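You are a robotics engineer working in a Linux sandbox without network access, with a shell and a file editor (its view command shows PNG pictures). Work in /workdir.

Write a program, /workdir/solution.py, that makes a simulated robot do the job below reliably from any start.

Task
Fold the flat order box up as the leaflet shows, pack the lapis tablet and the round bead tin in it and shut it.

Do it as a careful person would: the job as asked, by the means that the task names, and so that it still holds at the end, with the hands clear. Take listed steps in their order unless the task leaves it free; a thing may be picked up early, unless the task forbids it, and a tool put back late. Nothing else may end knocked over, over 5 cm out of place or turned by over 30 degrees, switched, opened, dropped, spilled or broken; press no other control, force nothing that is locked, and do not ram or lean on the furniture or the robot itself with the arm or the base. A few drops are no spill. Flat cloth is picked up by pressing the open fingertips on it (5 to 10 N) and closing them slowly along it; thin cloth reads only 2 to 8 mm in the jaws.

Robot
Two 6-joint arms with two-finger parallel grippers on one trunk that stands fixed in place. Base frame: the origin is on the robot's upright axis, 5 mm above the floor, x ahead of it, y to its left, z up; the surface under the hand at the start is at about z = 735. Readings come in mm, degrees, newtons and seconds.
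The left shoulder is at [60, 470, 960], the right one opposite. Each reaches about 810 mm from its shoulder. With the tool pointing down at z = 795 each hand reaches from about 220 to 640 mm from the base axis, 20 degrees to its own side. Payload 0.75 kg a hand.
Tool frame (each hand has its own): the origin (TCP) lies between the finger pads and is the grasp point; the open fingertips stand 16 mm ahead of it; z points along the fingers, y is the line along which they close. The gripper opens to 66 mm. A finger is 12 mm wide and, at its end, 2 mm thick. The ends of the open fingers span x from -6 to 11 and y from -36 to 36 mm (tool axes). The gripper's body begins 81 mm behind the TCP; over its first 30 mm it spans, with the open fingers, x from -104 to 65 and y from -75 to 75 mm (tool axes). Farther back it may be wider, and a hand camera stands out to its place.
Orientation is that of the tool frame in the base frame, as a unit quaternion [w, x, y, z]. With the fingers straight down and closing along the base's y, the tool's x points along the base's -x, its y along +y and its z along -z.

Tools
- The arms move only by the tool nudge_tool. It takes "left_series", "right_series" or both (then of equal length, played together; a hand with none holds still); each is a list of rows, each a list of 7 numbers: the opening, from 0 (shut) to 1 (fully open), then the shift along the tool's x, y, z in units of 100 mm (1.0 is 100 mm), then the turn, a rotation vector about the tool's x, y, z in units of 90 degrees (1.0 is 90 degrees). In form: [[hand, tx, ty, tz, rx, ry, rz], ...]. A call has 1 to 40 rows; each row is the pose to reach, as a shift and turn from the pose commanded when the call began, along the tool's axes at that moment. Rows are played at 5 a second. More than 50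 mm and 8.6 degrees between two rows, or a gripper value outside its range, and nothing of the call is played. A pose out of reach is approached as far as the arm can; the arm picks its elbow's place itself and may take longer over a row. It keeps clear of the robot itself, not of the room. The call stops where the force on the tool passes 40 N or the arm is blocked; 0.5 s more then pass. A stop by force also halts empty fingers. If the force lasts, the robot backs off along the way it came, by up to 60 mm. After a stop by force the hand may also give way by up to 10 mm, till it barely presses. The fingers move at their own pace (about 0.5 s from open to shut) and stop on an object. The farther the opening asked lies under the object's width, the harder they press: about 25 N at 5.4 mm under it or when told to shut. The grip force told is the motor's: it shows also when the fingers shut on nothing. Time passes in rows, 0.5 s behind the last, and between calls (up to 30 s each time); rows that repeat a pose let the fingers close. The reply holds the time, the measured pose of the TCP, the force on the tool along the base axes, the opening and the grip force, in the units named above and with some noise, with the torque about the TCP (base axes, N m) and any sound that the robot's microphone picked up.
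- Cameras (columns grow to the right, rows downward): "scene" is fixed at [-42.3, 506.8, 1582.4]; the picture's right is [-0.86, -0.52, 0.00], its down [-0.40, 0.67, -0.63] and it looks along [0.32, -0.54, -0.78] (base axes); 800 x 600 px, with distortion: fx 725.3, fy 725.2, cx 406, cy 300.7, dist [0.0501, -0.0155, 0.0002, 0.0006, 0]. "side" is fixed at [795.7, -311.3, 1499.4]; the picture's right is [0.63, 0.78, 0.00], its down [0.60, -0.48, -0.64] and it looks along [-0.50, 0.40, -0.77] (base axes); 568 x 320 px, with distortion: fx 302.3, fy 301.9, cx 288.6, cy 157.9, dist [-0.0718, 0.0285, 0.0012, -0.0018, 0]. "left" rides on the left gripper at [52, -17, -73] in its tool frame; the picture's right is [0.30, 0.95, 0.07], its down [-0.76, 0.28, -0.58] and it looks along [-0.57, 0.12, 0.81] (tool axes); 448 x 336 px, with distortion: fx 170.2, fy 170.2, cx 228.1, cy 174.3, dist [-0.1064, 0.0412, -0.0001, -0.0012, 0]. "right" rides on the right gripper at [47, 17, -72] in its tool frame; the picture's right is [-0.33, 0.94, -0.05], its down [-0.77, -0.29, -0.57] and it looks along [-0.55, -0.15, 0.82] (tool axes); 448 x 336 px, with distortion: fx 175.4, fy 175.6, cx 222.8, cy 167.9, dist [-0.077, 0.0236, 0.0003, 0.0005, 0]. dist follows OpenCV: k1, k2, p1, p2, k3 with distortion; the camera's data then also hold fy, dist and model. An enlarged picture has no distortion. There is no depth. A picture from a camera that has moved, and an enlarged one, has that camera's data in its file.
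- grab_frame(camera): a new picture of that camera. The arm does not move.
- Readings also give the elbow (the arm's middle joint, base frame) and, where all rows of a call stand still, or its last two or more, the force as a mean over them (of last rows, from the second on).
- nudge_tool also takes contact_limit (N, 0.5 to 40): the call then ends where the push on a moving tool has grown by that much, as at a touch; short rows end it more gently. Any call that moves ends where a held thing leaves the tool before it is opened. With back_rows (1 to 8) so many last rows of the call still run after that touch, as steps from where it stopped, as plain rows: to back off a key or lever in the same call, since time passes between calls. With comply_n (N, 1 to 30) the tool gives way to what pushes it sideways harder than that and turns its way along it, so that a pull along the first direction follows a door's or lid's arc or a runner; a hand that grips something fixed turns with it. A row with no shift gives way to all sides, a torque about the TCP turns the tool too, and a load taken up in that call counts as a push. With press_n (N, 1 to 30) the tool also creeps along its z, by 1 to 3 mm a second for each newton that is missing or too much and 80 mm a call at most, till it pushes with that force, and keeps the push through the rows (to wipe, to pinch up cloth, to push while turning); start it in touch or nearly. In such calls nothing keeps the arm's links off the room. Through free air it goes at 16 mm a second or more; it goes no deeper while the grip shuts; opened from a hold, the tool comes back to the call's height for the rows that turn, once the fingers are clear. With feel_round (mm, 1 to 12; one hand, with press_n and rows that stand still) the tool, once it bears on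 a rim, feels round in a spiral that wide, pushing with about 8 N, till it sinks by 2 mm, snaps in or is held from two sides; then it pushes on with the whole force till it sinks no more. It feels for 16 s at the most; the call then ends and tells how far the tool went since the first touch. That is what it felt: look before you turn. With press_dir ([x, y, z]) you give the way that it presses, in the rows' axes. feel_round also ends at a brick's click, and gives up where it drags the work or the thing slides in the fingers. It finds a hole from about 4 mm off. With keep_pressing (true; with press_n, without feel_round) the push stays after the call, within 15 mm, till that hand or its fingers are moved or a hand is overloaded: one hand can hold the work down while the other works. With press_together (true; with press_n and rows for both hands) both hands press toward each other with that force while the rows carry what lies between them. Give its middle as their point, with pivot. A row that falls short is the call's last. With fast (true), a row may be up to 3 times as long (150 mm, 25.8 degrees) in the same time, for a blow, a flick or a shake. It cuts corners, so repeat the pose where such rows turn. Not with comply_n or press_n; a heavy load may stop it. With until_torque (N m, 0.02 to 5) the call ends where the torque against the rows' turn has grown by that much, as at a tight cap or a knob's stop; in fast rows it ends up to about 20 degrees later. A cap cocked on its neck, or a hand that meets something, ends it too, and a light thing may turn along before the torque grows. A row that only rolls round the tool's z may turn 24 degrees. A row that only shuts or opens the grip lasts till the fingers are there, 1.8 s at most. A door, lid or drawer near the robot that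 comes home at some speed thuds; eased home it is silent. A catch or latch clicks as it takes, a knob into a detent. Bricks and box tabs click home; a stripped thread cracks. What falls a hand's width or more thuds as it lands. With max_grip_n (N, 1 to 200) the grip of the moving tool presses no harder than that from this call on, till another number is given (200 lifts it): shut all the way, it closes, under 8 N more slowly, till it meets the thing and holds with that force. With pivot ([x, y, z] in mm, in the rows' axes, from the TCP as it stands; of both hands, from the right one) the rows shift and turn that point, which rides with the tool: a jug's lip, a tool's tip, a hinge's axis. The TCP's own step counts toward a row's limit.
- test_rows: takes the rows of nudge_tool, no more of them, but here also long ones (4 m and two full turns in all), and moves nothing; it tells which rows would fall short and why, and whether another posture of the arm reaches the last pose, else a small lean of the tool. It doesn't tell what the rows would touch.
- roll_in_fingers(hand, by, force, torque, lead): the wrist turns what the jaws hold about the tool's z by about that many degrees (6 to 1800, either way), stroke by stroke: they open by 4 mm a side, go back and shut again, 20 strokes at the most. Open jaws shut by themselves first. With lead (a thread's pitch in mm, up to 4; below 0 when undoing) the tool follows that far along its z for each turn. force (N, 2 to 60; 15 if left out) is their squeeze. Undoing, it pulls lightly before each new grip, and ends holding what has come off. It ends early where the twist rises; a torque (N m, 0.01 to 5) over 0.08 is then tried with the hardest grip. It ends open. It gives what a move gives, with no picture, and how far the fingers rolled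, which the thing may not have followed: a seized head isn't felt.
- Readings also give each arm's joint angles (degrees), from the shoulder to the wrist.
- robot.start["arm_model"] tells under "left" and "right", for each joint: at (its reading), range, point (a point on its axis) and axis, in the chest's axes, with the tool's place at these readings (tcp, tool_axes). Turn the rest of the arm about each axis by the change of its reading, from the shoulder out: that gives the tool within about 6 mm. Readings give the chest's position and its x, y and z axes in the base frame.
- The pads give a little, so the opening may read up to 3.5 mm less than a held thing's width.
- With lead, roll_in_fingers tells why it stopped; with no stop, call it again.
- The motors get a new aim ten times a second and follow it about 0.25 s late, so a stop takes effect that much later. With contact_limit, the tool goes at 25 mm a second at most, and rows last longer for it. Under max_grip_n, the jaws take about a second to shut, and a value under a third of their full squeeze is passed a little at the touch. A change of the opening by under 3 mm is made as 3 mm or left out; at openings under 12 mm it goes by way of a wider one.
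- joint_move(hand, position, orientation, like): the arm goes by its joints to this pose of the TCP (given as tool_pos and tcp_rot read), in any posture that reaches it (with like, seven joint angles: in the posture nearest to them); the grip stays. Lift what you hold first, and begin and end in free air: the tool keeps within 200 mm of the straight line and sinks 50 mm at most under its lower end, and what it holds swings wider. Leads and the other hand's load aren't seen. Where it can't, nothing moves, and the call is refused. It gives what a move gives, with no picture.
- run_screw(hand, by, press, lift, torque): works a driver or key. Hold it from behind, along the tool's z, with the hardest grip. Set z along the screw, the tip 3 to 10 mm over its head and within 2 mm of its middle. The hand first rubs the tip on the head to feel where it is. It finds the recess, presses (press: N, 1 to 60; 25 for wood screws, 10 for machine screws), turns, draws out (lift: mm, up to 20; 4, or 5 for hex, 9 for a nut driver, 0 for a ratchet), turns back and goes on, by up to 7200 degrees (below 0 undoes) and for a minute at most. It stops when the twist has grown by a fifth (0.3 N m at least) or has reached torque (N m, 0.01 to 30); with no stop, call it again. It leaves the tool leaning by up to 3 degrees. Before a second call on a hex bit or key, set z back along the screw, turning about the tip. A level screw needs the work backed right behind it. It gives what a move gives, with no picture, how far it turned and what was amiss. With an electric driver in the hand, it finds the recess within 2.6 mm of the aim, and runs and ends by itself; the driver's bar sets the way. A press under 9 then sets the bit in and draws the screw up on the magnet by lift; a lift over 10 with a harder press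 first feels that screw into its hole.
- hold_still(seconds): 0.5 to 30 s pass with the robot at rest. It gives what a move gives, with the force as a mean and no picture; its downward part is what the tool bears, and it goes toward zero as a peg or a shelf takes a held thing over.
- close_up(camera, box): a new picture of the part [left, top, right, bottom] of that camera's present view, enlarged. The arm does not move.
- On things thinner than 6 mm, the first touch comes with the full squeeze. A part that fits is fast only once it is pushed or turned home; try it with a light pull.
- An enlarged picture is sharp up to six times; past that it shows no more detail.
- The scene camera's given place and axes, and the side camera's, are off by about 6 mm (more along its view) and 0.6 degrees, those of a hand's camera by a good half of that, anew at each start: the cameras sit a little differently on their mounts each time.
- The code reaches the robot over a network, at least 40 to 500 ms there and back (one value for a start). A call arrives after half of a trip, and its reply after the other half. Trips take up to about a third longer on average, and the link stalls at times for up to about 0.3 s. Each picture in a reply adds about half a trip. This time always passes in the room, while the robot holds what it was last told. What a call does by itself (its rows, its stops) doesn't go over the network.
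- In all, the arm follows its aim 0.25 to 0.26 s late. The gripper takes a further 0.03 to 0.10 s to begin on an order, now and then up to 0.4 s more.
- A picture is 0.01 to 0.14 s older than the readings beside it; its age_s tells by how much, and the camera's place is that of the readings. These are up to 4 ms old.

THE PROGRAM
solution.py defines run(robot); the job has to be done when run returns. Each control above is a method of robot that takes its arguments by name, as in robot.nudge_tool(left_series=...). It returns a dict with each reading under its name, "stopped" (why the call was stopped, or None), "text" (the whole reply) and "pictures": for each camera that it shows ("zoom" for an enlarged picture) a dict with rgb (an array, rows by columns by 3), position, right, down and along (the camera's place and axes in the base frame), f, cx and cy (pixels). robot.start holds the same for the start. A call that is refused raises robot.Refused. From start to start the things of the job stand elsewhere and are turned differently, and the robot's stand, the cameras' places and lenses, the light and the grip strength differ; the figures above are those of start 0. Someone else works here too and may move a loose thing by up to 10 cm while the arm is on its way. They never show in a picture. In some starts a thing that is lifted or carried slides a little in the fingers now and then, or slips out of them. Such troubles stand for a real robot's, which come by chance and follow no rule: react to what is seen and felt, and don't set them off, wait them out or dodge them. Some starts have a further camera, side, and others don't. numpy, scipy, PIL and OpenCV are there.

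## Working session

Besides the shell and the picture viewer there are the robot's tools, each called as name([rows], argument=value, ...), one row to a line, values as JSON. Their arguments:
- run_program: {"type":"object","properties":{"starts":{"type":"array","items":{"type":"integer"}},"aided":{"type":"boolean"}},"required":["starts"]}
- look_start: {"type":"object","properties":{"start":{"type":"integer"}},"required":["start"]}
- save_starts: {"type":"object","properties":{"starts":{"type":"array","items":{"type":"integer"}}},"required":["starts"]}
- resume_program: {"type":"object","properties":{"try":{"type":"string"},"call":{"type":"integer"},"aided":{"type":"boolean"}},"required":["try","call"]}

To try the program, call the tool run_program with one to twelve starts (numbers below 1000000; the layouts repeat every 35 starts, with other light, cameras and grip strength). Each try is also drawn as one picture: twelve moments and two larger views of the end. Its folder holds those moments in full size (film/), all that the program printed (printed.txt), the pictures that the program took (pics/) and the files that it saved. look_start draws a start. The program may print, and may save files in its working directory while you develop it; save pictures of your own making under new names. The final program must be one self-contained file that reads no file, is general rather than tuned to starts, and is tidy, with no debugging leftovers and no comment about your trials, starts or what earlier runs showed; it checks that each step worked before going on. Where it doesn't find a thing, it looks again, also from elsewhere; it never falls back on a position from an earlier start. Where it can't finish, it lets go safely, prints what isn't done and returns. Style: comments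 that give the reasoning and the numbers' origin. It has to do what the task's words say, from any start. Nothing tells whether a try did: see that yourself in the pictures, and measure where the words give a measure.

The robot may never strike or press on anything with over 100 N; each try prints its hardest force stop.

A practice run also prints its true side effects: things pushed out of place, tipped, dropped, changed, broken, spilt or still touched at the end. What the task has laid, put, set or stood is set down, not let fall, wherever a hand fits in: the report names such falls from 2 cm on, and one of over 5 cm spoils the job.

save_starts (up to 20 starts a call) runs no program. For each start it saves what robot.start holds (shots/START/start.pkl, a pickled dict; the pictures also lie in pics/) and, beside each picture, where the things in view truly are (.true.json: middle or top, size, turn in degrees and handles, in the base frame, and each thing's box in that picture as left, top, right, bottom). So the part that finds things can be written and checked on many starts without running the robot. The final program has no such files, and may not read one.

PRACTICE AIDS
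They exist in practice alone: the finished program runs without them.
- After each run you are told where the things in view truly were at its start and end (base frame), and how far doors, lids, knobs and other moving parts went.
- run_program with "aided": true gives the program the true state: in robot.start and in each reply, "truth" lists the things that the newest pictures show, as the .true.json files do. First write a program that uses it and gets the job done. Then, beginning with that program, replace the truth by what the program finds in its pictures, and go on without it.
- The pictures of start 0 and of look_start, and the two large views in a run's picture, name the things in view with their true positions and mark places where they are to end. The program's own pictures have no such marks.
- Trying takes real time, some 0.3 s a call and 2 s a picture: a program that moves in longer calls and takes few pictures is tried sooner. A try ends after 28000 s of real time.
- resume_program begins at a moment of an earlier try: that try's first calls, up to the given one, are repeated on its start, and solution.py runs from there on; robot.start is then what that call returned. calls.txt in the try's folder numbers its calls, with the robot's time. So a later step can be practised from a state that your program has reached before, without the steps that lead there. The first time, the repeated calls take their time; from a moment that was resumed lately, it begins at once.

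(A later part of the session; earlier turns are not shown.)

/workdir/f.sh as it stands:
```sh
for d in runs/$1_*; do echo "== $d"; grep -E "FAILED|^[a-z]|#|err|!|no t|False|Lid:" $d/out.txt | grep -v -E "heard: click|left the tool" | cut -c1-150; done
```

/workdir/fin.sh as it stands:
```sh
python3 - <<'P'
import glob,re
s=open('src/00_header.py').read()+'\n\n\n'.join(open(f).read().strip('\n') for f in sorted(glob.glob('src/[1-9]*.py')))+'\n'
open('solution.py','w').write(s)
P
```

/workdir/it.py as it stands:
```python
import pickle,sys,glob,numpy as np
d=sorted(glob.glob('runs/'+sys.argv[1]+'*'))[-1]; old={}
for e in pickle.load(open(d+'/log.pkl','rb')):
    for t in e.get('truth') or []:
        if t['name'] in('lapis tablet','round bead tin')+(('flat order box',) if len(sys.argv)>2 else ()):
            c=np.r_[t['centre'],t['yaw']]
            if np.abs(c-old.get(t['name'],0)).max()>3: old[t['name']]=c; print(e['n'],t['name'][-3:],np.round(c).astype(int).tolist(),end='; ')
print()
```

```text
truly, at the end (base frame, mm): flat order box middle [373.0, 99.0, 735.0], turned -170.0 degrees; flat order box inside top [373.0, 97.0, 736.0], turned -170.0 degrees; flat order box wall top middle [361.0, 171.0, 782.0], turned to 93.9 degrees (shut 90.0, open 0.0); flat order box front wall middle [360.0, 174.0, 759.0], turned to 89.4 degrees (shut 90.0, open 0.0); flat order box inner wall middle [361.0, 167.0, 758.0], turned to 85.2 degrees (shut 90.0, open 0.0); flat order box lid middle [374.0, 94.0, 780.0], turned to 91.9 degrees (shut 90.0, open 0.0); flat order box right lid wing middle [297.0, 83.0, 761.0], turned to 87.8 degrees (shut 90.0, open 0.0); flat order box right side middle [292.0, 85.0, 759.0], turned to 89.6 degrees (shut 90.0, open 0.0); flat order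 box left lid wing middle [450.0, 109.0, 761.0], turned to 87.8 degrees (shut 90.0, open 0.0); flat order box left side middle [453.0, 112.0, 759.0], turned to 89.6 degrees (shut 90.0, open 0.0); flat order box right back ear middle [331.0, 18.0, 759.0], turned to 92.7 degrees (shut 90.0, open 0.0); flat order box back wall middle [386.0, 23.0, 759.0], turned to 90.6 degrees (shut 90.0, open 0.0)
truly, parts that move: flat order box back wall turns from 90 (shut) to 0 (open) degrees: -0 at the start, -1.1 to 90.6 on the way, 90.6 at the end; flat order box left back ear turns from 90 (shut) to 0 (open) degrees: 0 at the start, -17.9 to 172 on the way, 93.1 at the end; flat order box left lid wing turns from 90 (shut) to 0 (open) degrees: 0 at the start, 0 to 106.3 on the way, 87.8 at the end; flat order box lid turns from 90 (shut) to 0 (open) degrees: 0 at the start, -3.2 to 91.9 on the way, 91.9 at the end; flat order box left side turns from 90 (shut) to 0 (open) degrees: -0 at the start, -0 to 142.5 on the way, 89.6 at the end; flat order box right back ear turns from 90 (shut) to 0 (open) degrees: 0 at the start, -8.2 to 172 on the way, 92.7 at the end; flat order box right lid wing turns from 90 (shut) to 0 (open) degrees: 0 at the start, 0 to 106.5 on the way, 87.8 at the end; flat order box lid flap turns from 90 (shut) to 0 (open) degrees: 0 at the start, 0 to 149.4 on the way, 88.4 at the end

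start 358: the program ran to its end; ended at 1209 s after 812 calls; force stops 0; side effects: none; picture: runs/090_start358/film.png
truly, at the start (base frame, mm): flat order box middle [305.0, -256.0, 740.0], turned 176.0 degrees; lapis tablet middle [366.0, 41.0, 747.0], turned -147.0 degrees; flat order box inside top [305.0, -258.0, 742.0], turned 176.0 degrees; round bead tin middle [520.0, 28.0, 748.0], turned 175.0 degrees; order box leaflet middle [531.0, -321.0, 872.0], turned -97.0 degrees; flat order box inner wall middle [315.0, -101.0, 740.0], turned to 0.0 degrees (shut 90.0, open 0.0); flat order box wall top middle [314.0, -128.0, 740.0], turned to -0.0 degrees (shut 90.0, open 0.0); flat order box front wall middle [312.0, -156.0, 740.0], turned to -0.0 degrees (shut 90.0, open 0.0); flat order box right front ear middle [207.0, -147.0, 740.0], turned to -0.0 degrees (shut 90.0, open 0.0); flat order box left back ear middle [403.0, -363.0, 740.0], turned to 0.0 degrees (shut 90.0, open 0.0); flat order box left front ear middle [417.0, -161.0, 740.0], turned to -0.0 degrees (shut 90.0, open 0.0); flat order box back wall middle [298.0, -357.0, 740.0], turned to -0.0 degrees (shut 90.0, open 0.0); flat order box left lid wing middle [387.0, -462.0, 740.0], turned to 0.0 degrees (shut 90.0, open 0.0); flat order box left side middle [410.0, -263.0, 740.0], turned to -0.0 degrees (shut 90.0, open 0.0); flat order box lid middle [292.0, -452.0, 740.0], turned to 0.0 degrees (shut 90.0, open 0.0); flat order box right side middle [199.0, -249.0, 740.0], turned to -0.0 degrees (shut 90.0, open 0.0)
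truly, at the end (base frame, mm): flat order box middle [340.0, 85.0, 740.0], turned 168.0 degrees; lapis tablet middle [312.0, 88.0, 750.0], turned -102.0 degrees; flat order box inside top [340.0, 83.0, 742.0], turned 168.0 degrees; round bead tin middle [375.0, 73.0, 751.0], turned 43.0 degrees; flat order box wall top middle [356.0, 156.0, 788.0], turned to 93.6 degrees (shut 90.0, open 0.0); order box leaflet middle [531.0, -321.0, 872.0], turned -97.0 degrees; flat order box right front ear middle [305.0, 168.0, 765.0], turned to 89.6 degrees (shut 90.0, open 0.0); flat order box front wall middle [357.0, 160.0, 765.0], turned to 89.4 degrees (shut 90.0, open 0.0); flat order box inner wall middle [355.0, 153.0, 764.0], turned to 85.6 degrees (shut 90.0, open 0.0); flat order box lid flap middle [355.0, 150.0, 762.0], turned to 88.1 degrees (shut 90.0, open 0.0); flat order box left front ear middle [407.0, 145.0, 765.0], turned to 89.6 degrees (shut 90.0, open 0.0); flat order box right side middle [261.0, 102.0, 765.0], turned to 89.6 degrees (shut 90.0, open 0.0); flat order box right lid wing middle [264.0, 99.0, 767.0], turned to 87.8 degrees (shut 90.0, open 0.0); flat order box lid middle [339.0, 80.0, 785.0], turned to 92.2 degrees (shut 90.0, open 0.0); flat order box left lid wing middle [416.0, 66.0, 767.0], turned to 87.8 degrees (shut 90.0, open 0.0); flat order box left side middle [420.0, 67.0, 765.0], turned to 89.6 degrees (shut 90.0, open 0.0)
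truly, parts that move: flat order box inner wall turns from 90 (shut) to 0 (open) degrees: 0 at the start, 0 to 108.4 on the way, 85.6 at the end; flat order box wall top turns from 90 (shut) to 0 (open) degrees: -0 at the start, -0 to 97.3 on the way, 93.6 at the end; flat order box front wall turns from 90 (shut) to 0 (open) degrees: -0 at the start, -0 to 90.5 on the way, 89.4 at the end; flat order box right front ear turns from 90 (shut) to 0 (open) degrees: -0 at the start, -20.3 to 168 on the way, 89.6 at the end; flat order box left back ear turns from 90 (shut) to 0 (open) degrees: 0 at the start, -19.3 to 172 on the way, 93.8 at the end; flat order box left front ear turns from 90 (shut) to 0 (open) degrees: -0 at the start, -19.3 to 166.3 on the way, 89.6 at the end; flat order box back wall turns from 90 (shut) to 0 (open) degrees: -0 at the start, -1 to 90.7 on the way, 90.6 at the end; flat order box left lid wing turns from 90 (shut) to 0 (open) degrees: 0 at the start, 0 to 111.4 on the way, 87.8 at the end

start 360: the program ran to its end; ended at 958 s after 646 calls; force stops 0; side effects: none; picture: runs/090_start360/film.png
truly, at the start (base frame, mm): flat order box middle [336.0, -86.0, 742.0], turned 166.0 degrees; lapis tablet middle [511.0, 225.0, 748.0], turned -22.0 degrees; flat order box inside top [336.0, -88.0, 743.0], turned 166.0 degrees; round bead tin middle [343.0, 163.0, 749.0], turned -117.0 degrees; flat order box back wall middle [312.0, -184.0, 742.0], turned to -0.0 degrees (shut 90.0, open 0.0); flat order box left side middle [439.0, -111.0, 742.0], turned to -0.0 degrees (shut 90.0, open 0.0); flat order box right side middle [233.0, -61.0, 742.0], turned to -0.0 degrees (shut 90.0, open 0.0); flat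 order box left back ear middle [415.0, -208.0, 742.0], turned to 0.0 degrees (shut 90.0, open 0.0); flat order box right back ear middle [210.0, -158.0, 742.0], turned to 0.0 degrees (shut 90.0, open 0.0); flat order box front wall middle [360.0, 12.0, 742.0], turned to -0.0 degrees (shut 90.0, open 0.0); flat order box inner wall middle [373.0, 65.0, 742.0], turned to 0.0 degrees (shut 90.0, open 0.0); flat order box wall top middle [366.0, 39.0, 742.0], turned to -0.0 degrees (shut 90.0, open 0.0); flat order box lid middle [289.0, -277.0, 742.0], turned to 0.0 degrees (shut 90.0, open 0.0); flat order box left front ear middle [463.0, -12.0, 742.0], turned to -0.0 degrees (shut 90.0, open 0.0); flat order box right front ear middle [258.0, 39.0, 742.0], turned to -0.0 degrees (shut 90.0, open 0.0); flat order box left lid wing middle [381.0, -302.0, 742.0], turned to 0.0 degrees (shut 90.0, open 0.0)
truly, at the end (base frame, mm): flat order box middle [355.0, 95.0, 742.0], turned -169.0 degrees; lapis tablet middle [329.0, 85.0, 751.0], turned -78.0 degrees; round bead tin middle [393.0, 96.0, 752.0], turned -106.0 degrees; flat order box wall top middle [341.0, 167.0, 790.0], turned to 90.9 degrees (shut 90.0, open 0.0); flat order box front wall middle [341.0, 170.0, 766.0], turned to 89.4 degrees (shut 90.0, open 0.0); flat order box inner wall middle [342.0, 163.0, 766.0], turned to 88.3 degrees (shut 90.0, open 0.0); flat order box lid flap middle [343.0, 160.0, 764.0], turned to 88.4 degrees (shut 90.0, open 0.0); flat order box right front ear middle [290.0, 157.0, 766.0], turned to 89.6 degrees (shut 90.0, open 0.0); flat order box lid middle [356.0, 91.0, 787.0], turned to 91.9 degrees (shut 90.0, open 0.0); flat order box left lid wing middle [432.0,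 107.0, 768.0], turned to 87.8 degrees (shut 90.0, open 0.0); flat order box left side middle [435.0, 110.0, 766.0], turned to 89.5 degrees (shut 90.0, open 0.0); flat order box right lid wing middle [279.0, 78.0, 768.0], turned to 87.8 degrees (shut 90.0, open 0.0); flat order box right side middle [275.0, 80.0, 766.0], turned to 89.5 degrees (shut 90.0, open 0.0); flat order box left back ear middle [422.0, 35.0, 766.0], turned to 93.2 degrees (shut 90.0, open 0.0); flat order box back wall middle [370.0, 20.0, 766.0], turned to 90.5 degrees (shut 90.0, open 0.0); flat order box right back ear middle [315.0, 14.0, 766.0], turned to 92.6 degrees (shut 90.0, open 0.0)
truly, parts that move: flat order box back wall turns from 90 (shut) to 0 (open) degrees: -0 at the start, -1.2 to 90.6 on the way, 90.5 at the end; flat order box left side turns from 90 (shut) to 0 (open) degrees: -0 at the start, -0 to 141 on the way, 89.5 at the end; flat order box right side turns from 90 (shut) to 0 (open) degrees: -0 at the start, -0 to 139.9 on the way, 89.5 at the end; flat order box left back ear turns from 90 (shut) to 0 (open) degrees: 0 at the start, -13.6 to 169.1 on the way, 93.2 at the end; flat order box right back ear turns from 90 (shut) to 0 (open) degrees: 0 at the start, -11.2 to 172 on the way, 92.6 at the end; flat order box front wall turns from 90 (shut) to 0 (open) degrees: -0 at the start, -0 to 90.6 on the way, 89.4 at the end; flat order box inner wall turns from 90 (shut) to 0 (open) degrees: 0 at the start, 0 to 107.9 on the way, 88.3 at the end; flat order box wall top turns from 90 (shut) to 0 (open) degrees: -0 at the start, -0 to 97.7 on the way, 90.9 at the end

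start 362: the program ran to its end; ended at 813 s after 615 calls; force stops 0; side effects: none; picture: runs/090_start362/film.png
truly, at the start (base frame, mm): flat order box middle [334.0, -12.0, 748.0], turned 151.0 degrees; lapis tablet middle [346.0, 226.0, 755.0], turned 130.0 degrees; flat order box inside top [333.0, -14.0, 749.0], turned 151.0 degrees; round bead tin middle [454.0, 250.0, 755.0], turned 27.0 degrees; flat order box back wall middle [284.0, -100.0, 748.0], turned to -0.0 degrees (shut 90.0, open 0.0); flat order box right back ear middle [192.0, -48.0, 748.0], turned to 0.0 degrees (shut 90.0, open 0.0); flat order box right side middle [242.0, 40.0, 748.0], turned to 0.0 degrees (shut 90.0, open 0.0); flat order box left back ear middle [376.0, -152.0, 748.0], turned to 0.0 degrees (shut 90.0, open 0.0); flat order box left side middle [426.0, -64.0, 748.0], turned to -0.0 degrees (shut 90.0, open 0.0); flat order box lid middle [237.0, -183.0, 748.0], turned to 0.0 degrees (shut 90.0, open 0.0); flat order box front wall middle [383.0, 75.0, 748.0], turned to -0.0 degrees (shut 90.0, open 0.0); flat order box right lid wing middle [152.0, -139.0, 748.0], turned to 0.0 degrees (shut 90.0, open 0.0); flat order box right front ear middle [292.0, 129.0, 748.0], turned to -0.0 degrees (shut 90.0, open 0.0); flat order box left lid wing middle [318.0, -233.0, 748.0], turned to 0.0 degrees (shut 90.0, open 0.0); flat order box wall top middle [397.0, 99.0, 748.0], turned to -0.0 degrees (shut 90.0, open 0.0); flat order box left front ear middle [476.0, 25.0, 748.0], turned to -0.0 degrees (shut 90.0, open 0.0)
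truly, at the end (base frame, mm): flat order box middle [362.0, 100.0, 748.0], turned -171.0 degrees; lapis tablet middle [334.0, 92.0, 758.0], turned 98.0 degrees; flat order box inside top [362.0, 98.0, 749.0], turned -171.0 degrees; round bead tin middle [397.0, 100.0, 758.0], turned 36.0 degrees; flat order box wall top middle [350.0, 172.0, 796.0], turned to 91.0 degrees (shut 90.0, open 0.0); flat order box front wall middle [349.0, 176.0, 772.0], turned to 89.4 degrees (shut 90.0, open 0.0); flat order box inner wall middle [350.0, 169.0, 772.0], turned to 88.1 degrees (shut 90.0, open 0.0); flat order box lid flap middle [351.0, 166.0, 773.0], turned to 89.7 degrees (shut 90.0, open 0.0); flat order box left front ear middle [401.0, 181.0, 772.0], turned to 89.6 degrees (shut 90.0, open 0.0); flat order box right front ear middle [298.0, 164.0, 772.0], turned to 89.6 degrees (shut 90.0, open 0.0); flat order box lid middle [362.0, 96.0, 794.0], turned to 90.6 degrees (shut 90.0, open 0.0); flat order box left lid wing middle [439.0, 111.0, 776.0], turned to 87.7 degrees (shut 90.0, open 0.0); flat order box right lid wing middle [285.0, 85.0, 776.0], turned to 87.7 degrees (shut 90.0, open 0.0); flat order box left side middle [442.0, 113.0, 772.0], turned to 89.3 degrees (shut 90.0, open 0.0); flat order box right side middle [281.0, 86.0, 772.0], turned to 89.3 degrees (shut 90.0, open 0.0); flat order box back wall middle [374.0, 25.0, 772.0], turned to 90.5 degrees (shut 90.0, open 0.0)
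truly, parts that move: flat order box back wall turns from 90 (shut) to 0 (open) degrees: -0 at the start, -1.9 to 90.6 on the way, 90.5 at the end; flat order box right back ear turns from 90 (shut) to 0 (open) degrees: 0 at the start, -12.9 to 172 on the way, 93.4 at the end; flat order box right side turns from 90 (shut) to 0 (open) degrees: 0 at the start, 0 to 140.7 on the way, 89.3 at the end; flat order box left back ear turns from 90 (shut) to 0 (open) degrees: 0 at the start, -21 to 172 on the way, 91.8 at the end; flat order box left side turns from 90 (shut) to 0 (open) degrees: -0 at the start, -0 to 143.7 on the way, 89.3 at the end; flat order box lid turns from 90 (shut) to 0 (open) degrees: 0 at the start, -3.2 to 90.6 on the way, 90.6 at the end; flat order box front wall turns from 90 (shut) to 0 (open) degrees: -0 at the start, -0.1 to 90.6 on the way, 89.4 at the end; flat order box right lid wing turns from 90 (shut) to 0 (open) degrees: 0 at the start, 0 to 100.9 on the way, 87.7 at the end

start 364: the program ran to its end; ended at 903 s after 686 calls; force stops 0; side effects: none; picture: runs/090_start364/film.png
truly, at the start (base frame, mm): flat order box middle [473.0, -55.0, 750.0], turned -159.0 degrees; lapis tablet middle [364.0, 221.0, 756.0], turned 82.0 degrees; flat order box inside top [473.0, -56.0, 751.0], turned -159.0 degrees; round bead tin middle [405.0, 351.0, 758.0], turned 166.0 degrees; flat order box right front ear middle [337.0, 3.0, 750.0], turned to -0.0 degrees (shut 90.0, open 0.0); flat order box right side middle [374.0, -93.0, 750.0], turned to -0.0 degrees (shut 90.0, open 0.0); flat order box right back ear middle [410.0, -186.0, 750.0], turned to 0.0 degrees (shut 90.0, open 0.0); flat order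 box front wall middle [436.0, 39.0, 750.0], turned to -0.0 degrees (shut 90.0, open 0.0); flat order box wall top middle [426.0, 65.0, 750.0], turned to -0.0 degrees (shut 90.0, open 0.0); flat order box inner wall middle [417.0, 90.0, 750.0], turned to 0.0 degrees (shut 90.0, open 0.0); flat order box back wall middle [509.0, -149.0, 750.0], turned to -0.0 degrees (shut 90.0, open 0.0); flat order box left front ear middle [534.0, 79.0, 750.0], turned to -0.0 degrees (shut 90.0, open 0.0); flat order box right lid wing middle [455.0, -275.0, 750.0], turned to 0.0 degrees (shut 90.0, open 0.0); flat order box left side middle [571.0, -17.0, 750.0], turned to -0.0 degrees (shut 90.0, open 0.0); flat order box lid middle [543.0, -238.0, 750.0], turned to 0.0 degrees (shut 90.0, open 0.0); flat order box left back ear middle [607.0, -110.0, 750.0], turned to 0.0 degrees (shut 90.0, open 0.0)
truly, at the end (base frame, mm): flat order box middle [367.0, 103.0, 750.0], turned -170.0 degrees; lapis tablet middle [338.0, 97.0, 759.0], turned 102.0 degrees; flat order box inside top [368.0, 102.0, 751.0], turned -170.0 degrees; round bead tin middle [403.0, 104.0, 761.0], turned 176.0 degrees; flat order box wall top middle [354.0, 176.0, 798.0], turned to 90.0 degrees (shut 90.0, open 0.0); flat order box front wall middle [354.0, 179.0, 774.0], turned to 89.4 degrees (shut 90.0, open 0.0); flat order box inner wall middle [355.0, 172.0, 774.0], turned to 89.1 degrees (shut 90.0, open 0.0); flat order box lid flap middle [356.0, 169.0, 776.0], turned to 89.7 degrees (shut 90.0, open 0.0); flat order box right front ear middle [303.0, 166.0, 774.0], turned to 89.6 degrees (shut 90.0, open 0.0); flat order box left front ear middle [406.0, 185.0, 774.0], turned to 89.6 degrees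 (shut 90.0, open 0.0); flat order box lid middle [368.0, 99.0, 796.0], turned to 90.6 degrees (shut 90.0, open 0.0); flat order box right lid wing middle [291.0, 88.0, 778.0], turned to 87.7 degrees (shut 90.0, open 0.0); flat order box right side middle [287.0, 89.0, 774.0], turned to 89.3 degrees (shut 90.0, open 0.0); flat order box left lid wing middle [444.0, 115.0, 778.0], turned to 87.7 degrees (shut 90.0, open 0.0); flat order box left side middle [448.0, 118.0, 774.0], turned to 89.3 degrees (shut 90.0, open 0.0); flat order box right back ear middle [326.0, 23.0, 774.0], turned to 93.2 degrees (shut 90.0, open 0.0)
truly, parts that move: flat order box right front ear turns from 90 (shut) to 0 (open) degrees: -0 at the start, -9.3 to 165.3 on the way, 89.6 at the end; flat order box right side turns from 90 (shut) to 0 (open) degrees: -0 at the start, -0 to 139 on the way, 89.3 at the end; flat order box right back ear turns from 90 (shut) to 0 (open) degrees: 0 at the start, -9.3 to 167.8 on the way, 93.2 at the end; flat order box front wall turns from 90 (shut) to 0 (open) degrees: -0 at the start, -0 to 90.6 on the way, 89.4 at the end; flat order box wall top turns from 90 (shut) to 0 (open) degrees: -0 at the start, -0 to 95.6 on the way, 90 at the end; flat order box inner wall turns from 90 (shut) to 0 (open) degrees: 0 at the start, 0 to 122.2 on the way, 89.1 at the end; flat order box back wall turns from 90 (shut) to 0 (open) degrees: -0 at the start, -1.2 to 90.6 on the way, 90.5 at the end; flat order box left front ear turns from 90 (shut) to 0 (open) degrees: -0 at the start, -0.3 to 163.7 on the way, 89.6 at the end

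start 366: the program ran to its end; ended at 977 s after 686 calls; force stops 0; side effects: none; picture: runs/090_start366/film.png
truly, at the start (base frame, mm): flat order box middle [427.0, -49.0, 750.0], turned 161.0 degrees; lapis tablet middle [497.0, 169.0, 757.0], turned -121.0 degrees; flat order box inside top [426.0, -51.0, 752.0], turned 161.0 degrees; round bead tin middle [468.0, 249.0, 758.0], turned -21.0 degrees; flat order box back wall middle [393.0, -144.0, 750.0], turned to -0.0 degrees (shut 90.0, open 0.0); flat order box lid middle [361.0, -234.0, 750.0], turned to -0.0 degrees (shut 90.0, open 0.0); flat order box right back ear middle [294.0, -109.0, 750.0], turned to 0.0 degrees (shut 90.0, open 0.0); flat order box left back ear middle [493.0, -179.0, 750.0], turned to 0.0 degrees (shut 90.0, open 0.0); flat order box right lid wing middle [270.0, -206.0, 750.0], turned to 0.0 degrees (shut 90.0, open 0.0); flat order box left lid wing middle [450.0, -269.0, 750.0], turned to 0.0 degrees (shut 90.0, open 0.0); flat order box right side middle [327.0, -14.0, 750.0], turned to -0.0 degrees (shut 90.0, open 0.0); flat order box left side middle [526.0, -84.0, 750.0], turned to -0.0 degrees (shut 90.0, open 0.0); flat order box lid flap middle [331.0, -320.0, 750.0], turned to 0.0 degrees (shut 90.0, open 0.0); flat order box front wall middle [460.0, 46.0, 750.0], turned to -0.0 degrees (shut 90.0, open 0.0); flat order box right front ear middle [361.0, 82.0, 750.0], turned to -0.0 degrees (shut 90.0, open 0.0); flat order box wall top middle [469.0, 72.0, 750.0], turned to -0.0 degrees (shut 90.0, open 0.0)
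truly, at the end (base frame, mm): flat order box middle [365.0, 88.0, 750.0], turned -172.0 degrees; lapis tablet middle [338.0, 81.0, 760.0], turned -82.0 degrees; flat order box inside top [365.0, 86.0, 752.0], turned -172.0 degrees; round bead tin middle [400.0, 89.0, 761.0], turned -13.0 degrees; flat order box wall top middle [355.0, 160.0, 798.0], turned to 93.5 degrees (shut 90.0, open 0.0); flat order box front wall middle [355.0, 164.0, 774.0], turned to 89.4 degrees (shut 90.0, open 0.0); flat order box inner wall middle [356.0, 157.0, 774.0], turned to 85.7 degrees (shut 90.0, open 0.0); flat order box right front ear middle [303.0, 153.0, 774.0], turned to 89.6 degrees (shut 90.0, open 0.0); flat order box lid flap middle [356.0, 153.0, 772.0], turned to 89.4 degrees (shut 90.0, open 0.0); flat order box left front ear middle [407.0, 167.0, 774.0], turned to 89.6 degrees (shut 90.0, open 0.0); flat order box lid middle [366.0, 83.0, 795.0], turned to 92.0 degrees (shut 90.0, open 0.0); flat order box right lid wing middle [289.0, 75.0, 776.0], turned to 87.8 degrees (shut 90.0, open 0.0); flat order box right side middle [284.0, 76.0, 774.0], turned to 89.8 degrees (shut 90.0, open 0.0); flat order box left lid wing middle [443.0, 96.0, 776.0], turned to 87.8 degrees (shut 90.0, open 0.0); flat order box left side middle [446.0, 99.0, 774.0], turned to 89.7 degrees (shut 90.0, open 0.0); flat order box right back ear middle [320.0, 11.0, 774.0], turned to 97.2 degrees (shut 90.0, open 0.0)
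truly, parts that move: flat order box back wall turns from 90 (shut) to 0 (open) degrees: -0 at the start, -1.3 to 90.7 on the way, 90.7 at the end; flat order box lid turns from 90 (shut) to 0 (open) degrees: -0 at the start, -3.3 to 92 on the way, 92 at the end; flat order box right back ear turns from 90 (shut) to 0 (open) degrees: 0 at the start, -13.2 to 172 on the way, 97.2 at the end; flat order box left back ear turns from 90 (shut) to 0 (open) degrees: 0 at the start, -20 to 172 on the way, 94.3 at the end; flat order box right lid wing turns from 90 (shut) to 0 (open) degrees: 0 at the start, 0 to 104 on the way, 87.8 at the end; flat order box left lid wing turns from 90 (shut) to 0 (open) degrees: 0 at the start, 0 to 108 on the way, 87.8 at the end; flat order box right side turns from 90 (shut) to 0 (open) degrees: -0 at the start, -0 to 140.9 on the way, 89.8 at the end; flat order box left side turns from 90 (shut) to 0 (open) degrees: -0 at the start, -0 to 143.5 on the way, 89.7 at the end

start 368: the program ran to its end; ended at 902 s after 642 calls; force stops 0; side effects: none; picture: runs/090_start368/film.png
truly, at the start (base frame, mm): flat order box middle [345.0, -145.0, 749.0], turned -173.0 degrees; lapis tablet middle [412.0, 87.0, 756.0], turned -65.0 degrees; flat order box inside top [345.0, -146.0, 751.0], turned -173.0 degrees; round bead tin middle [412.0, 251.0, 756.0], turned 123.0 degrees; flat order box left back ear middle [462.0, -231.0, 749.0], turned to 0.0 degrees (shut 90.0, open 0.0); flat order box left lid wing middle [464.0, -330.0, 749.0], turned to 0.0 degrees (shut 90.0, open 0.0); flat order box back wall middle [357.0, -245.0, 749.0], turned to -0.0 degrees (shut 90.0, open 0.0); flat order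 box lid middle [369.0, -339.0, 749.0], turned to 0.0 degrees (shut 90.0, open 0.0); flat order box left side middle [450.0, -131.0, 749.0], turned to -0.0 degrees (shut 90.0, open 0.0); flat order box lid flap middle [381.0, -430.0, 749.0], turned to 0.0 degrees (shut 90.0, open 0.0); order box leaflet middle [676.0, -160.0, 880.0], turned -87.0 degrees; flat order box inner wall middle [325.0, 9.0, 749.0], turned to 0.0 degrees (shut 90.0, open 0.0); flat order box right back ear middle [253.0, -257.0, 749.0], turned to 0.0 degrees (shut 90.0, open 0.0); flat order box right lid wing middle [275.0, -354.0, 749.0], turned to 0.0 degrees (shut 90.0, open 0.0); flat order box wall top middle [329.0, -17.0, 749.0], turned to -0.0 degrees (shut 90.0, open 0.0); flat order box front wall middle [332.0, -45.0, 749.0], turned to -0.0 degrees (shut 90.0, open 0.0)
truly, at the end (base frame, mm): flat order box middle [367.0, 92.0, 749.0], turned -171.0 degrees; lapis tablet middle [341.0, 82.0, 759.0], turned -78.0 degrees; flat order box inside top [367.0, 90.0, 751.0], turned -171.0 degrees; round bead tin middle [402.0, 93.0, 759.0], turned 132.0 degrees; flat order box wall top middle [355.0, 164.0, 797.0], turned to 92.4 degrees (shut 90.0, open 0.0); flat order box front wall middle [354.0, 167.0, 773.0], turned to 89.4 degrees (shut 90.0, open 0.0); flat order box inner wall middle [355.0, 160.0, 773.0], turned to 86.7 degrees (shut 90.0, open 0.0); flat order box right front ear middle [303.0, 155.0, 773.0], turned to 89.6 degrees (shut 90.0, open 0.0); flat order box lid flap middle [356.0, 157.0, 771.0], turned to 88.4 degrees (shut 90.0, open 0.0); flat order box left front ear middle [406.0, 173.0, 773.0], turned to 89.6 degrees (shut 90.0, open 0.0); flat order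 box lid middle [367.0, 87.0, 794.0], turned to 91.9 degrees (shut 90.0, open 0.0); flat order box right lid wing middle [290.0, 77.0, 775.0], turned to 87.8 degrees (shut 90.0, open 0.0); flat order box right side middle [286.0, 78.0, 773.0], turned to 89.7 degrees (shut 90.0, open 0.0); flat order box left lid wing middle [444.0, 102.0, 775.0], turned to 87.8 degrees (shut 90.0, open 0.0); flat order box left side middle [447.0, 105.0, 773.0], turned to 89.6 degrees (shut 90.0, open 0.0); flat order box right back ear middle [324.0, 13.0, 773.0], turned to 95.6 degrees (shut 90.0, open 0.0)
truly, parts that move: flat order box left back ear turns from 90 (shut) to 0 (open) degrees: 0 at the start, -8.9 to 172 on the way, 93.3 at the end; flat order box left lid wing turns from 90 (shut) to 0 (open) degrees: 0 at the start, 0 to 105 on the way, 87.8 at the end; flat order box back wall turns from 90 (shut) to 0 (open) degrees: -0 at the start, -1.4 to 90.7 on the way, 90.6 at the end; flat order box lid turns from 90 (shut) to 0 (open) degrees: 0 at the start, -3.2 to 91.9 on the way, 91.9 at the end; flat order box left side turns from 90 (shut) to 0 (open) degrees: -0 at the start, -0 to 138.8 on the way, 89.6 at the end; flat order box lid flap turns from 90 (shut) to 0 (open) degrees: 0 at the start, 0 to 145.8 on the way, 88.4 at the end; flat order box inner wall turns from 90 (shut) to 0 (open) degrees: 0 at the start, 0 to 109.6 on the way, 86.7 at the end; flat order box right back ear turns from 90 (shut) to 0 (open) degrees: 0 at the start, -17.5 to 172 on the way, 95.6 at the end
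```

```bash
cd /workdir && bash f.sh 090
```

```text
== runs/090_start338
401 Bk FAILED: Bk9 Lid-3 m2/30,35/0 
back wall: not in place yet
409 Bk FAILED: 
695 Lid: Bk91 Lid92 Rw88 Lw88 Fl88 !Rw40/87 sq145 s0 !Rw40/87 s3 s-2 
end 996 s cpu 60
== runs/090_start339
700 Lid: Bk91 Lid92 Rw88 Lw88 Fl88 sq145 s-3 s3 s-1 e3
end 1143 s cpu 56
== runs/090_start350
646 Lid: Bk90 Lid92 Rw88 Lw88 Fl88 sq144 s-0 s4 s0 
end 1012 s cpu 58
== runs/090_start352
697 Lid: Bk90 Lid92 Rw88 Lw88 sq147 s-1 s-4 s1 e3
end 1217 s cpu 62
== runs/090_start354
653 Lid: Bk91 Lid92 Rw88 Lw88 sq145 s-0 s3 s-1 
end 919 s cpu 53
== runs/090_start356
719 Lid: Bk91 Lid92 Rw88 Lw88 sq146 s0 s4 s3 
end 970 s cpu 70
== runs/090_start358
810 Lid: Bk91 Lid92 Rw88 Lw88 sq147 s1 s4 s1 
end 1208 s cpu 84
== runs/090_start360
644 Lid: Bk90 Lid92 Rw88 Lw88 sq145 s-1 s3 s1 
end 958 s cpu 52
== runs/090_start362
613 Lid: Bk90 Lid91 Rw88 Lw88 Fl90 sq145 s-0 s3 s1 
end 813 s cpu 54
== runs/090_start364
143 look err [7.3 0.4 -1 ]
146 Ls: Ls79 to[390 -108]22 to[382 -116]22 False0f0f01210001103 m87/79 e7
684 Lid: Bk90 Lid91 Rw88 Lw88 sq143 s-1 s5 s1 e3
end 903 s cpu 57
== runs/090_start366
684 Lid: Bk91 Lid92 Rw88 Lw88 sq145 s-1 s3 s-1 
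end 977 s cpu 55
== runs/090_start368
640 Lid: Bk91 Lid92 Rw88 Lw88 Fl88 sq143 s-2 s2 s-2 
end 902 s cpu 50
```

```bash
cd /workdir && export OMP_NUM_THREADS=1 OPENBLAS_NUM_THREADS=1 && rm -rf old/src_run90 && cp -r src old/src_run90 && bash fin.sh && wc -l solution.py && sed -n 1,30p solution.py && grep -n -i -E "trial|start [0-9]|starts|run [0-9]|earlier|debug|truth|open\(|pickle|print\(" solution.py; python3 -m pyflakes solution.py 2>&1 | head; python3 it.py 090_start356 2>&1 | tail -8
```

```text
2240 solution.py
"""Fold a flat mailer box, pack the lapis tablet and the bead tin in it, and shut it.

The arms read their own pose some mm and degrees wrong, more than 3 mm card allows. So the flat blank
first serves as a target by which the arms, the cameras and the table's height are measured. From
then on a model of the box, its place and the angle of each crease, is fitted to the pictures before
and after every move on it, and a step that did not work is done again.

One hand always holds the card while the other folds it. Both reach only a small part of the table
together, so the box is brought there, after any item in the way has been put aside.

Units are mm, degrees and newtons. The box's measures come from pictures of it; the strokes follow
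from them and from the fingers' shape, and the forces from what the card needs to bend or to stay put.
"""
import re
from collections import namedtuple
from contextlib import suppress
from functools import lru_cache
from itertools import product

import cv2
import numpy as np
from numpy.linalg import inv, norm
from scipy.optimize import least_squares
from scipy.spatial.distance import cdist
from scipy.spatial.transform import Rotation


class Trouble(Exception):
    """A step could not be brought off."""

2164:                print(f"{name}: {trouble}")
2217:                print(f"{work.name}: not in place yet")
2219:                print(f"{work.name}: {trouble}")
2236:        print(f"Stopped: {trouble}. Not done: {', '.join(work.name for work in job.todo)}.")
2240:        print("The box is folded, packed and shut.")
python3.13: No module named pyflakes
0 let [369, 16, 742, 127]; 0 tin [537, 65, 742, -159]; 50 tin [536, 67, 750, -159]; 51 tin [537, 66, 804, -159]; 52 tin [383, 332, 822, 82]; 53 tin [385, 292, 803, 81]; 58 tin [380, 294, 761, 82]; 59 tin [386, 292, 742, 81]; 72 let [369, 15, 752, 127]; 73 let [367, 15, 802, 127]; 74 let [543, 262, 799, 179]; 78 let [544, 262, 761, 179]; 79 let [543, 262, 742, 179]; 590 let [482, 277, 742, 176]; 613 let [483, 277, 752, 176]; 614 let [481, 278, 801, 175]; 615 let [347, 79, 804, 106]; 620 let [345, 79, 763, 105]; 621 let [346, 79, 745, 105]; 636 tin [384, 296, 753, 81]; 637 tin [390, 292, 805, 81]; 638 tin [408, 93, 803, 97]; 643 tin [409, 92, 765, 98]; 644 tin [407, 93, 745, 98]; 687 let [340, 81, 745, 103]; 687 tin [403, 90, 745, 95]; 696 let [344, 84, 745, 102]; 696 tin [407, 93, 745, 94]; 704 let [346, 91, 745, 100]; 704 tin [410, 98, 745, 92]; 
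```

View /workdir/runs/090_start356/film.png

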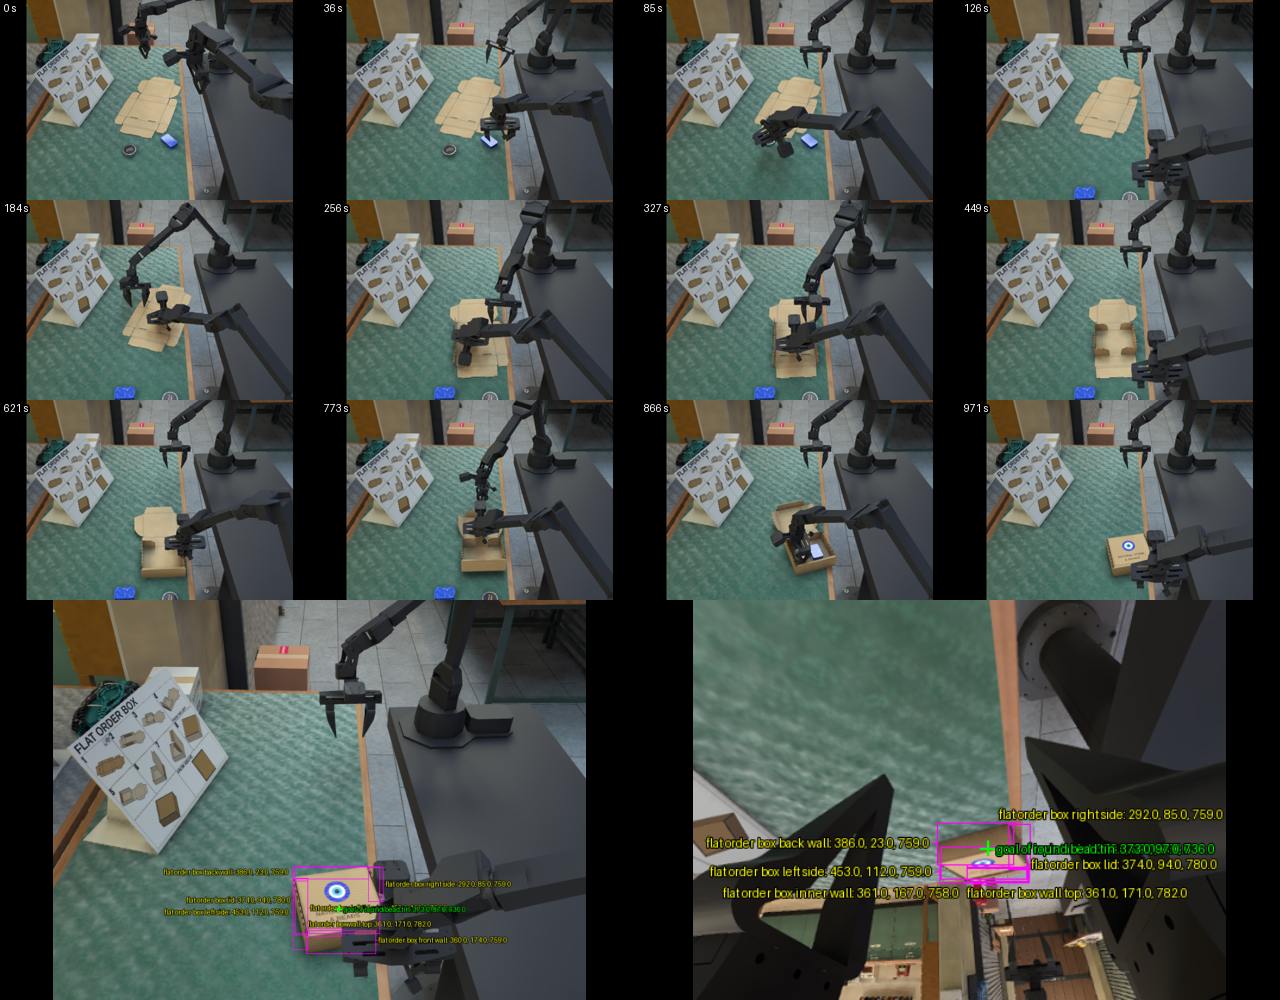

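run_program(starts=[30,31,32,33,34,1001,2002,3003,4004,5005])

```text
start 30: the program ran to its end; ended at 919 s after 669 calls; force stops 0; side effects: none; picture: runs/091_start30/film.png
truly, at the start (base frame, mm): flat order box middle [304.0, -204.0, 743.0], turned -168.0 degrees; lapis tablet middle [495.0, 67.0, 750.0], turned -70.0 degrees; flat order box inside top [304.0, -205.0, 745.0], turned -168.0 degrees; round bead tin middle [416.0, 90.0, 751.0], turned 73.0 degrees; flat order box left lid wing middle [439.0, -378.0, 743.0], turned to 0.0 degrees (shut 90.0, open 0.0); flat order box lid middle [346.0, -396.0, 743.0], turned to 0.0 degrees (shut 90.0, open 0.0); flat order box left back ear middle [428.0, -279.0, 743.0], turned to 0.0 degrees (shut 90.0, open 0.0); flat order box back wall middle [325.0, -302.0, 743.0], turned to -0.0 degrees (shut 90.0, open 0.0); flat order box lid flap middle [365.0, -484.0, 743.0], turned to 0.0 degrees (shut 90.0, open 0.0); order box leaflet middle [657.0, -364.0, 875.0], turned -98.0 degrees; flat order box right lid wing middle [253.0, -419.0, 743.0], turned to 0.0 degrees (shut 90.0, open 0.0); flat order box left side middle [407.0, -181.0, 743.0], turned to 0.0 degrees (shut 90.0, open 0.0); flat order box right back ear middle [222.0, -324.0, 743.0], turned to 0.0 degrees (shut 90.0, open 0.0); flat order box inner wall middle [271.0, -52.0, 743.0], turned to 0.0 degrees (shut 90.0, open 0.0); flat order box wall top middle [277.0, -78.0, 743.0], turned to -0.0 degrees (shut 90.0, open 0.0); flat order box right side middle [201.0, -226.0, 743.0], turned to 0.0 degrees (shut 90.0, open 0.0)
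truly, at the end (base frame, mm): flat order box middle [371.0, 81.0, 743.0], turned -175.0 degrees; lapis tablet middle [341.0, 75.0, 753.0], turned -86.0 degrees; flat order box inside top [371.0, 79.0, 745.0], turned -175.0 degrees; round bead tin middle [407.0, 79.0, 754.0], turned 79.0 degrees; flat order box wall top middle [364.0, 154.0, 791.0], turned to 93.0 degrees (shut 90.0, open 0.0); flat order box front wall middle [364.0, 158.0, 768.0], turned to 89.4 degrees (shut 90.0, open 0.0); flat order box right front ear middle [312.0, 150.0, 768.0], turned to 89.6 degrees (shut 90.0, open 0.0); flat order box inner wall middle [365.0, 150.0, 767.0], turned to 86.2 degrees (shut 90.0, open 0.0); flat order box lid flap middle [365.0, 147.0, 765.0], turned to 87.8 degrees (shut 90.0, open 0.0); flat order box left front ear middle [417.0, 159.0, 768.0], turned to 89.6 degrees (shut 90.0, open 0.0); flat order box lid middle [371.0, 76.0, 788.0], turned to 92.4 degrees (shut 90.0, open 0.0); flat order box right side middle [289.0, 74.0, 768.0], turned to 89.8 degrees (shut 90.0, open 0.0); flat order box right lid wing middle [293.0, 72.0, 770.0], turned to 87.8 degrees (shut 90.0, open 0.0); flat order box left lid wing middle [448.0, 85.0, 770.0], turned to 87.8 degrees (shut 90.0, open 0.0); flat order box left side middle [452.0, 88.0, 768.0], turned to 89.6 degrees (shut 90.0, open 0.0); order box leaflet middle [657.0, -364.0, 875.0], turned -98.0 degrees
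truly, parts that move: flat order box left lid wing turns from 90 (shut) to 0 (open) degrees: 0 at the start, 0 to 110.6 on the way, 87.8 at the end; flat order box lid turns from 90 (shut) to 0 (open) degrees: 0 at the start, -3.3 to 92.4 on the way, 92.4 at the end; flat order box left back ear turns from 90 (shut) to 0 (open) degrees: 0 at the start, -3.6 to 167.4 on the way, 92.3 at the end; flat order box back wall turns from 90 (shut) to 0 (open) degrees: -0 at the start, -1.2 to 90.7 on the way, 90.2 at the end; flat order box lid flap turns from 90 (shut) to 0 (open) degrees: 0 at the start, 0 to 144.8 on the way, 87.8 at the end; flat order box right lid wing turns from 90 (shut) to 0 (open) degrees: 0 at the start, 0 to 103.2 on the way, 87.8 at the end; flat order box left side turns from 90 (shut) to 0 (open) degrees: 0 at the start, 0 to 136.3 on the way, 89.6 at the end; flat order box right back ear turns from 90 (shut) to 0 (open) degrees: 0 at the start, -7 to 172 on the way, 96.9 at the end
The box is folded, packed and shut.

start 31: the program ran to its end; ended at 867 s after 657 calls; force stops 0; side effects: none; picture: runs/091_start31/film.png
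truly, at the start (base frame, mm): flat order box middle [422.0, -193.0, 738.0], turned -164.0 degrees; lapis tablet middle [413.0, 138.0, 745.0], turned -52.0 degrees; flat order box inside top [423.0, -195.0, 739.0], turned -164.0 degrees; round bead tin middle [334.0, 95.0, 745.0], turned -87.0 degrees; flat order box right back ear middle [348.0, -318.0, 738.0], turned to 0.0 degrees (shut 90.0, open 0.0); flat order box right side middle [321.0, -222.0, 738.0], turned to -0.0 degrees (shut 90.0, open 0.0); flat order box back wall middle [449.0, -290.0, 738.0], turned to -0.0 degrees (shut 90.0, open 0.0); flat order box right lid wing middle [384.0, -411.0, 738.0], turned to 0.0 degrees (shut 90.0, open 0.0); flat order box lid middle [475.0, -382.0, 738.0], turned to 0.0 degrees (shut 90.0, open 0.0); flat order box right front ear middle [293.0, -123.0, 738.0], turned to -0.0 degrees (shut 90.0, open 0.0); flat order box front wall middle [395.0, -96.0, 738.0], turned to -0.0 degrees (shut 90.0, open 0.0); flat order box left back ear middle [551.0, -261.0, 738.0], turned to 0.0 degrees (shut 90.0, open 0.0); flat order box inner wall middle [381.0, -44.0, 738.0], turned to 0.0 degrees (shut 90.0, open 0.0); flat order box left side middle [524.0, -165.0, 738.0], turned to -0.0 degrees (shut 90.0, open 0.0); flat order box wall top middle [388.0, -70.0, 738.0], turned to -0.0 degrees (shut 90.0, open 0.0); flat order box left lid wing middle [568.0, -359.0, 738.0], turned to 0.0 degrees (shut 90.0, open 0.0)
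truly, at the end (base frame, mm): flat order box middle [381.0, 93.0, 738.0], turned -174.0 degrees; lapis tablet middle [354.0, 82.0, 748.0], turned -84.0 degrees; flat order box inside top [381.0, 92.0, 739.0], turned -174.0 degrees; round bead tin middle [417.0, 91.0, 748.0], turned -79.0 degrees; flat order box wall top middle [373.0, 166.0, 786.0], turned to 93.3 degrees (shut 90.0, open 0.0); flat order box front wall middle [372.0, 170.0, 762.0], turned to 89.4 degrees (shut 90.0, open 0.0); flat order box right front ear middle [321.0, 161.0, 762.0], turned to 89.6 degrees (shut 90.0, open 0.0); flat order box inner wall middle [373.0, 163.0, 762.0], turned to 85.8 degrees (shut 90.0, open 0.0); flat order box lid flap middle [373.0, 159.0, 760.0], turned to 88.1 degrees (shut 90.0, open 0.0); flat order box left front ear middle [425.0, 172.0, 762.0], turned to 89.6 degrees (shut 90.0, open 0.0); flat order box lid middle [381.0, 89.0, 782.0], turned to 92.2 degrees (shut 90.0, open 0.0); flat order box right side middle [300.0, 84.0, 762.0], turned to 89.7 degrees (shut 90.0, open 0.0); flat order box right lid wing middle [304.0, 82.0, 764.0], turned to 87.8 degrees (shut 90.0, open 0.0); flat order box left lid wing middle [458.0, 99.0, 764.0], turned to 87.8 degrees (shut 90.0, open 0.0); flat order box left side middle [462.0, 102.0, 762.0], turned to 89.6 degrees (shut 90.0, open 0.0); flat order box right back ear middle [334.0, 17.0, 762.0], turned to 94.6 degrees (shut 90.0, open 0.0)
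truly, parts that move: flat order box right back ear turns from 90 (shut) to 0 (open) degrees: 0 at the start, -17.2 to 172 on the way, 94.6 at the end; flat order box right side turns from 90 (shut) to 0 (open) degrees: -0 at the start, -0 to 142.2 on the way, 89.7 at the end; flat order box back wall turns from 90 (shut) to 0 (open) degrees: -0 at the start, -1.2 to 90.6 on the way, 90.5 at the end; flat order box right lid wing turns from 90 (shut) to 0 (open) degrees: 0 at the start, 0 to 104.9 on the way, 87.8 at the end; flat order box lid turns from 90 (shut) to 0 (open) degrees: 0 at the start, -3.2 to 92.2 on the way, 92.2 at the end; flat order box right front ear turns from 90 (shut) to 0 (open) degrees: -0 at the start, -17.2 to 166.7 on the way, 89.6 at the end; flat order box front wall turns from 90 (shut) to 0 (open) degrees: -0 at the start, -0 to 90.6 on the way, 89.4 at the end; flat order box left back ear turns from 90 (shut) to 0 (open) degrees: 0 at the start, -0.4 to 172 on the way, 91.9 at the end
The box is folded, packed and shut.

start 32: the program ran to its end; ended at 1109 s after 659 calls; force stops 0; side effects: none; picture: runs/091_start32/film.png
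truly, at the start (base frame, mm): flat order box middle [449.0, -36.0, 744.0], turned -175.0 degrees; lapis tablet middle [315.0, 175.0, 751.0], turned -131.0 degrees; flat order box inside top [449.0, -38.0, 745.0], turned -175.0 degrees; round bead tin middle [463.0, 219.0, 751.0], turned 116.0 degrees; flat order box inner wall middle [434.0, 118.0, 744.0], turned to 0.0 degrees (shut 90.0, open 0.0); flat order box right side middle [344.0, -46.0, 744.0], turned to -0.0 degrees (shut 90.0, open 0.0); flat order box right back ear middle [354.0, -146.0, 744.0], turned to 0.0 degrees (shut 90.0, open 0.0); flat order box wall top middle [437.0, 91.0, 744.0], turned to -0.0 degrees (shut 90.0, open 0.0); flat order box right front ear middle [334.0, 56.0, 744.0], turned to -0.0 degrees (shut 90.0, open 0.0); flat order box front wall middle [440.0, 64.0, 744.0], turned to -0.0 degrees (shut 90.0, open 0.0); flat order box back wall middle [459.0, -136.0, 744.0], turned to -0.0 degrees (shut 90.0, open 0.0); flat order box right lid wing middle [373.0, -244.0, 744.0], turned to 0.0 degrees (shut 90.0, open 0.0); flat order box left front ear middle [544.0, 76.0, 744.0], turned to -0.0 degrees (shut 90.0, open 0.0); flat order box lid middle [468.0, -231.0, 744.0], turned to 0.0 degrees (shut 90.0, open 0.0); flat order box left side middle [554.0, -26.0, 744.0], turned to -0.0 degrees (shut 90.0, open 0.0); flat order box left back ear middle [564.0, -126.0, 744.0], turned to 0.0 degrees (shut 90.0, open 0.0)
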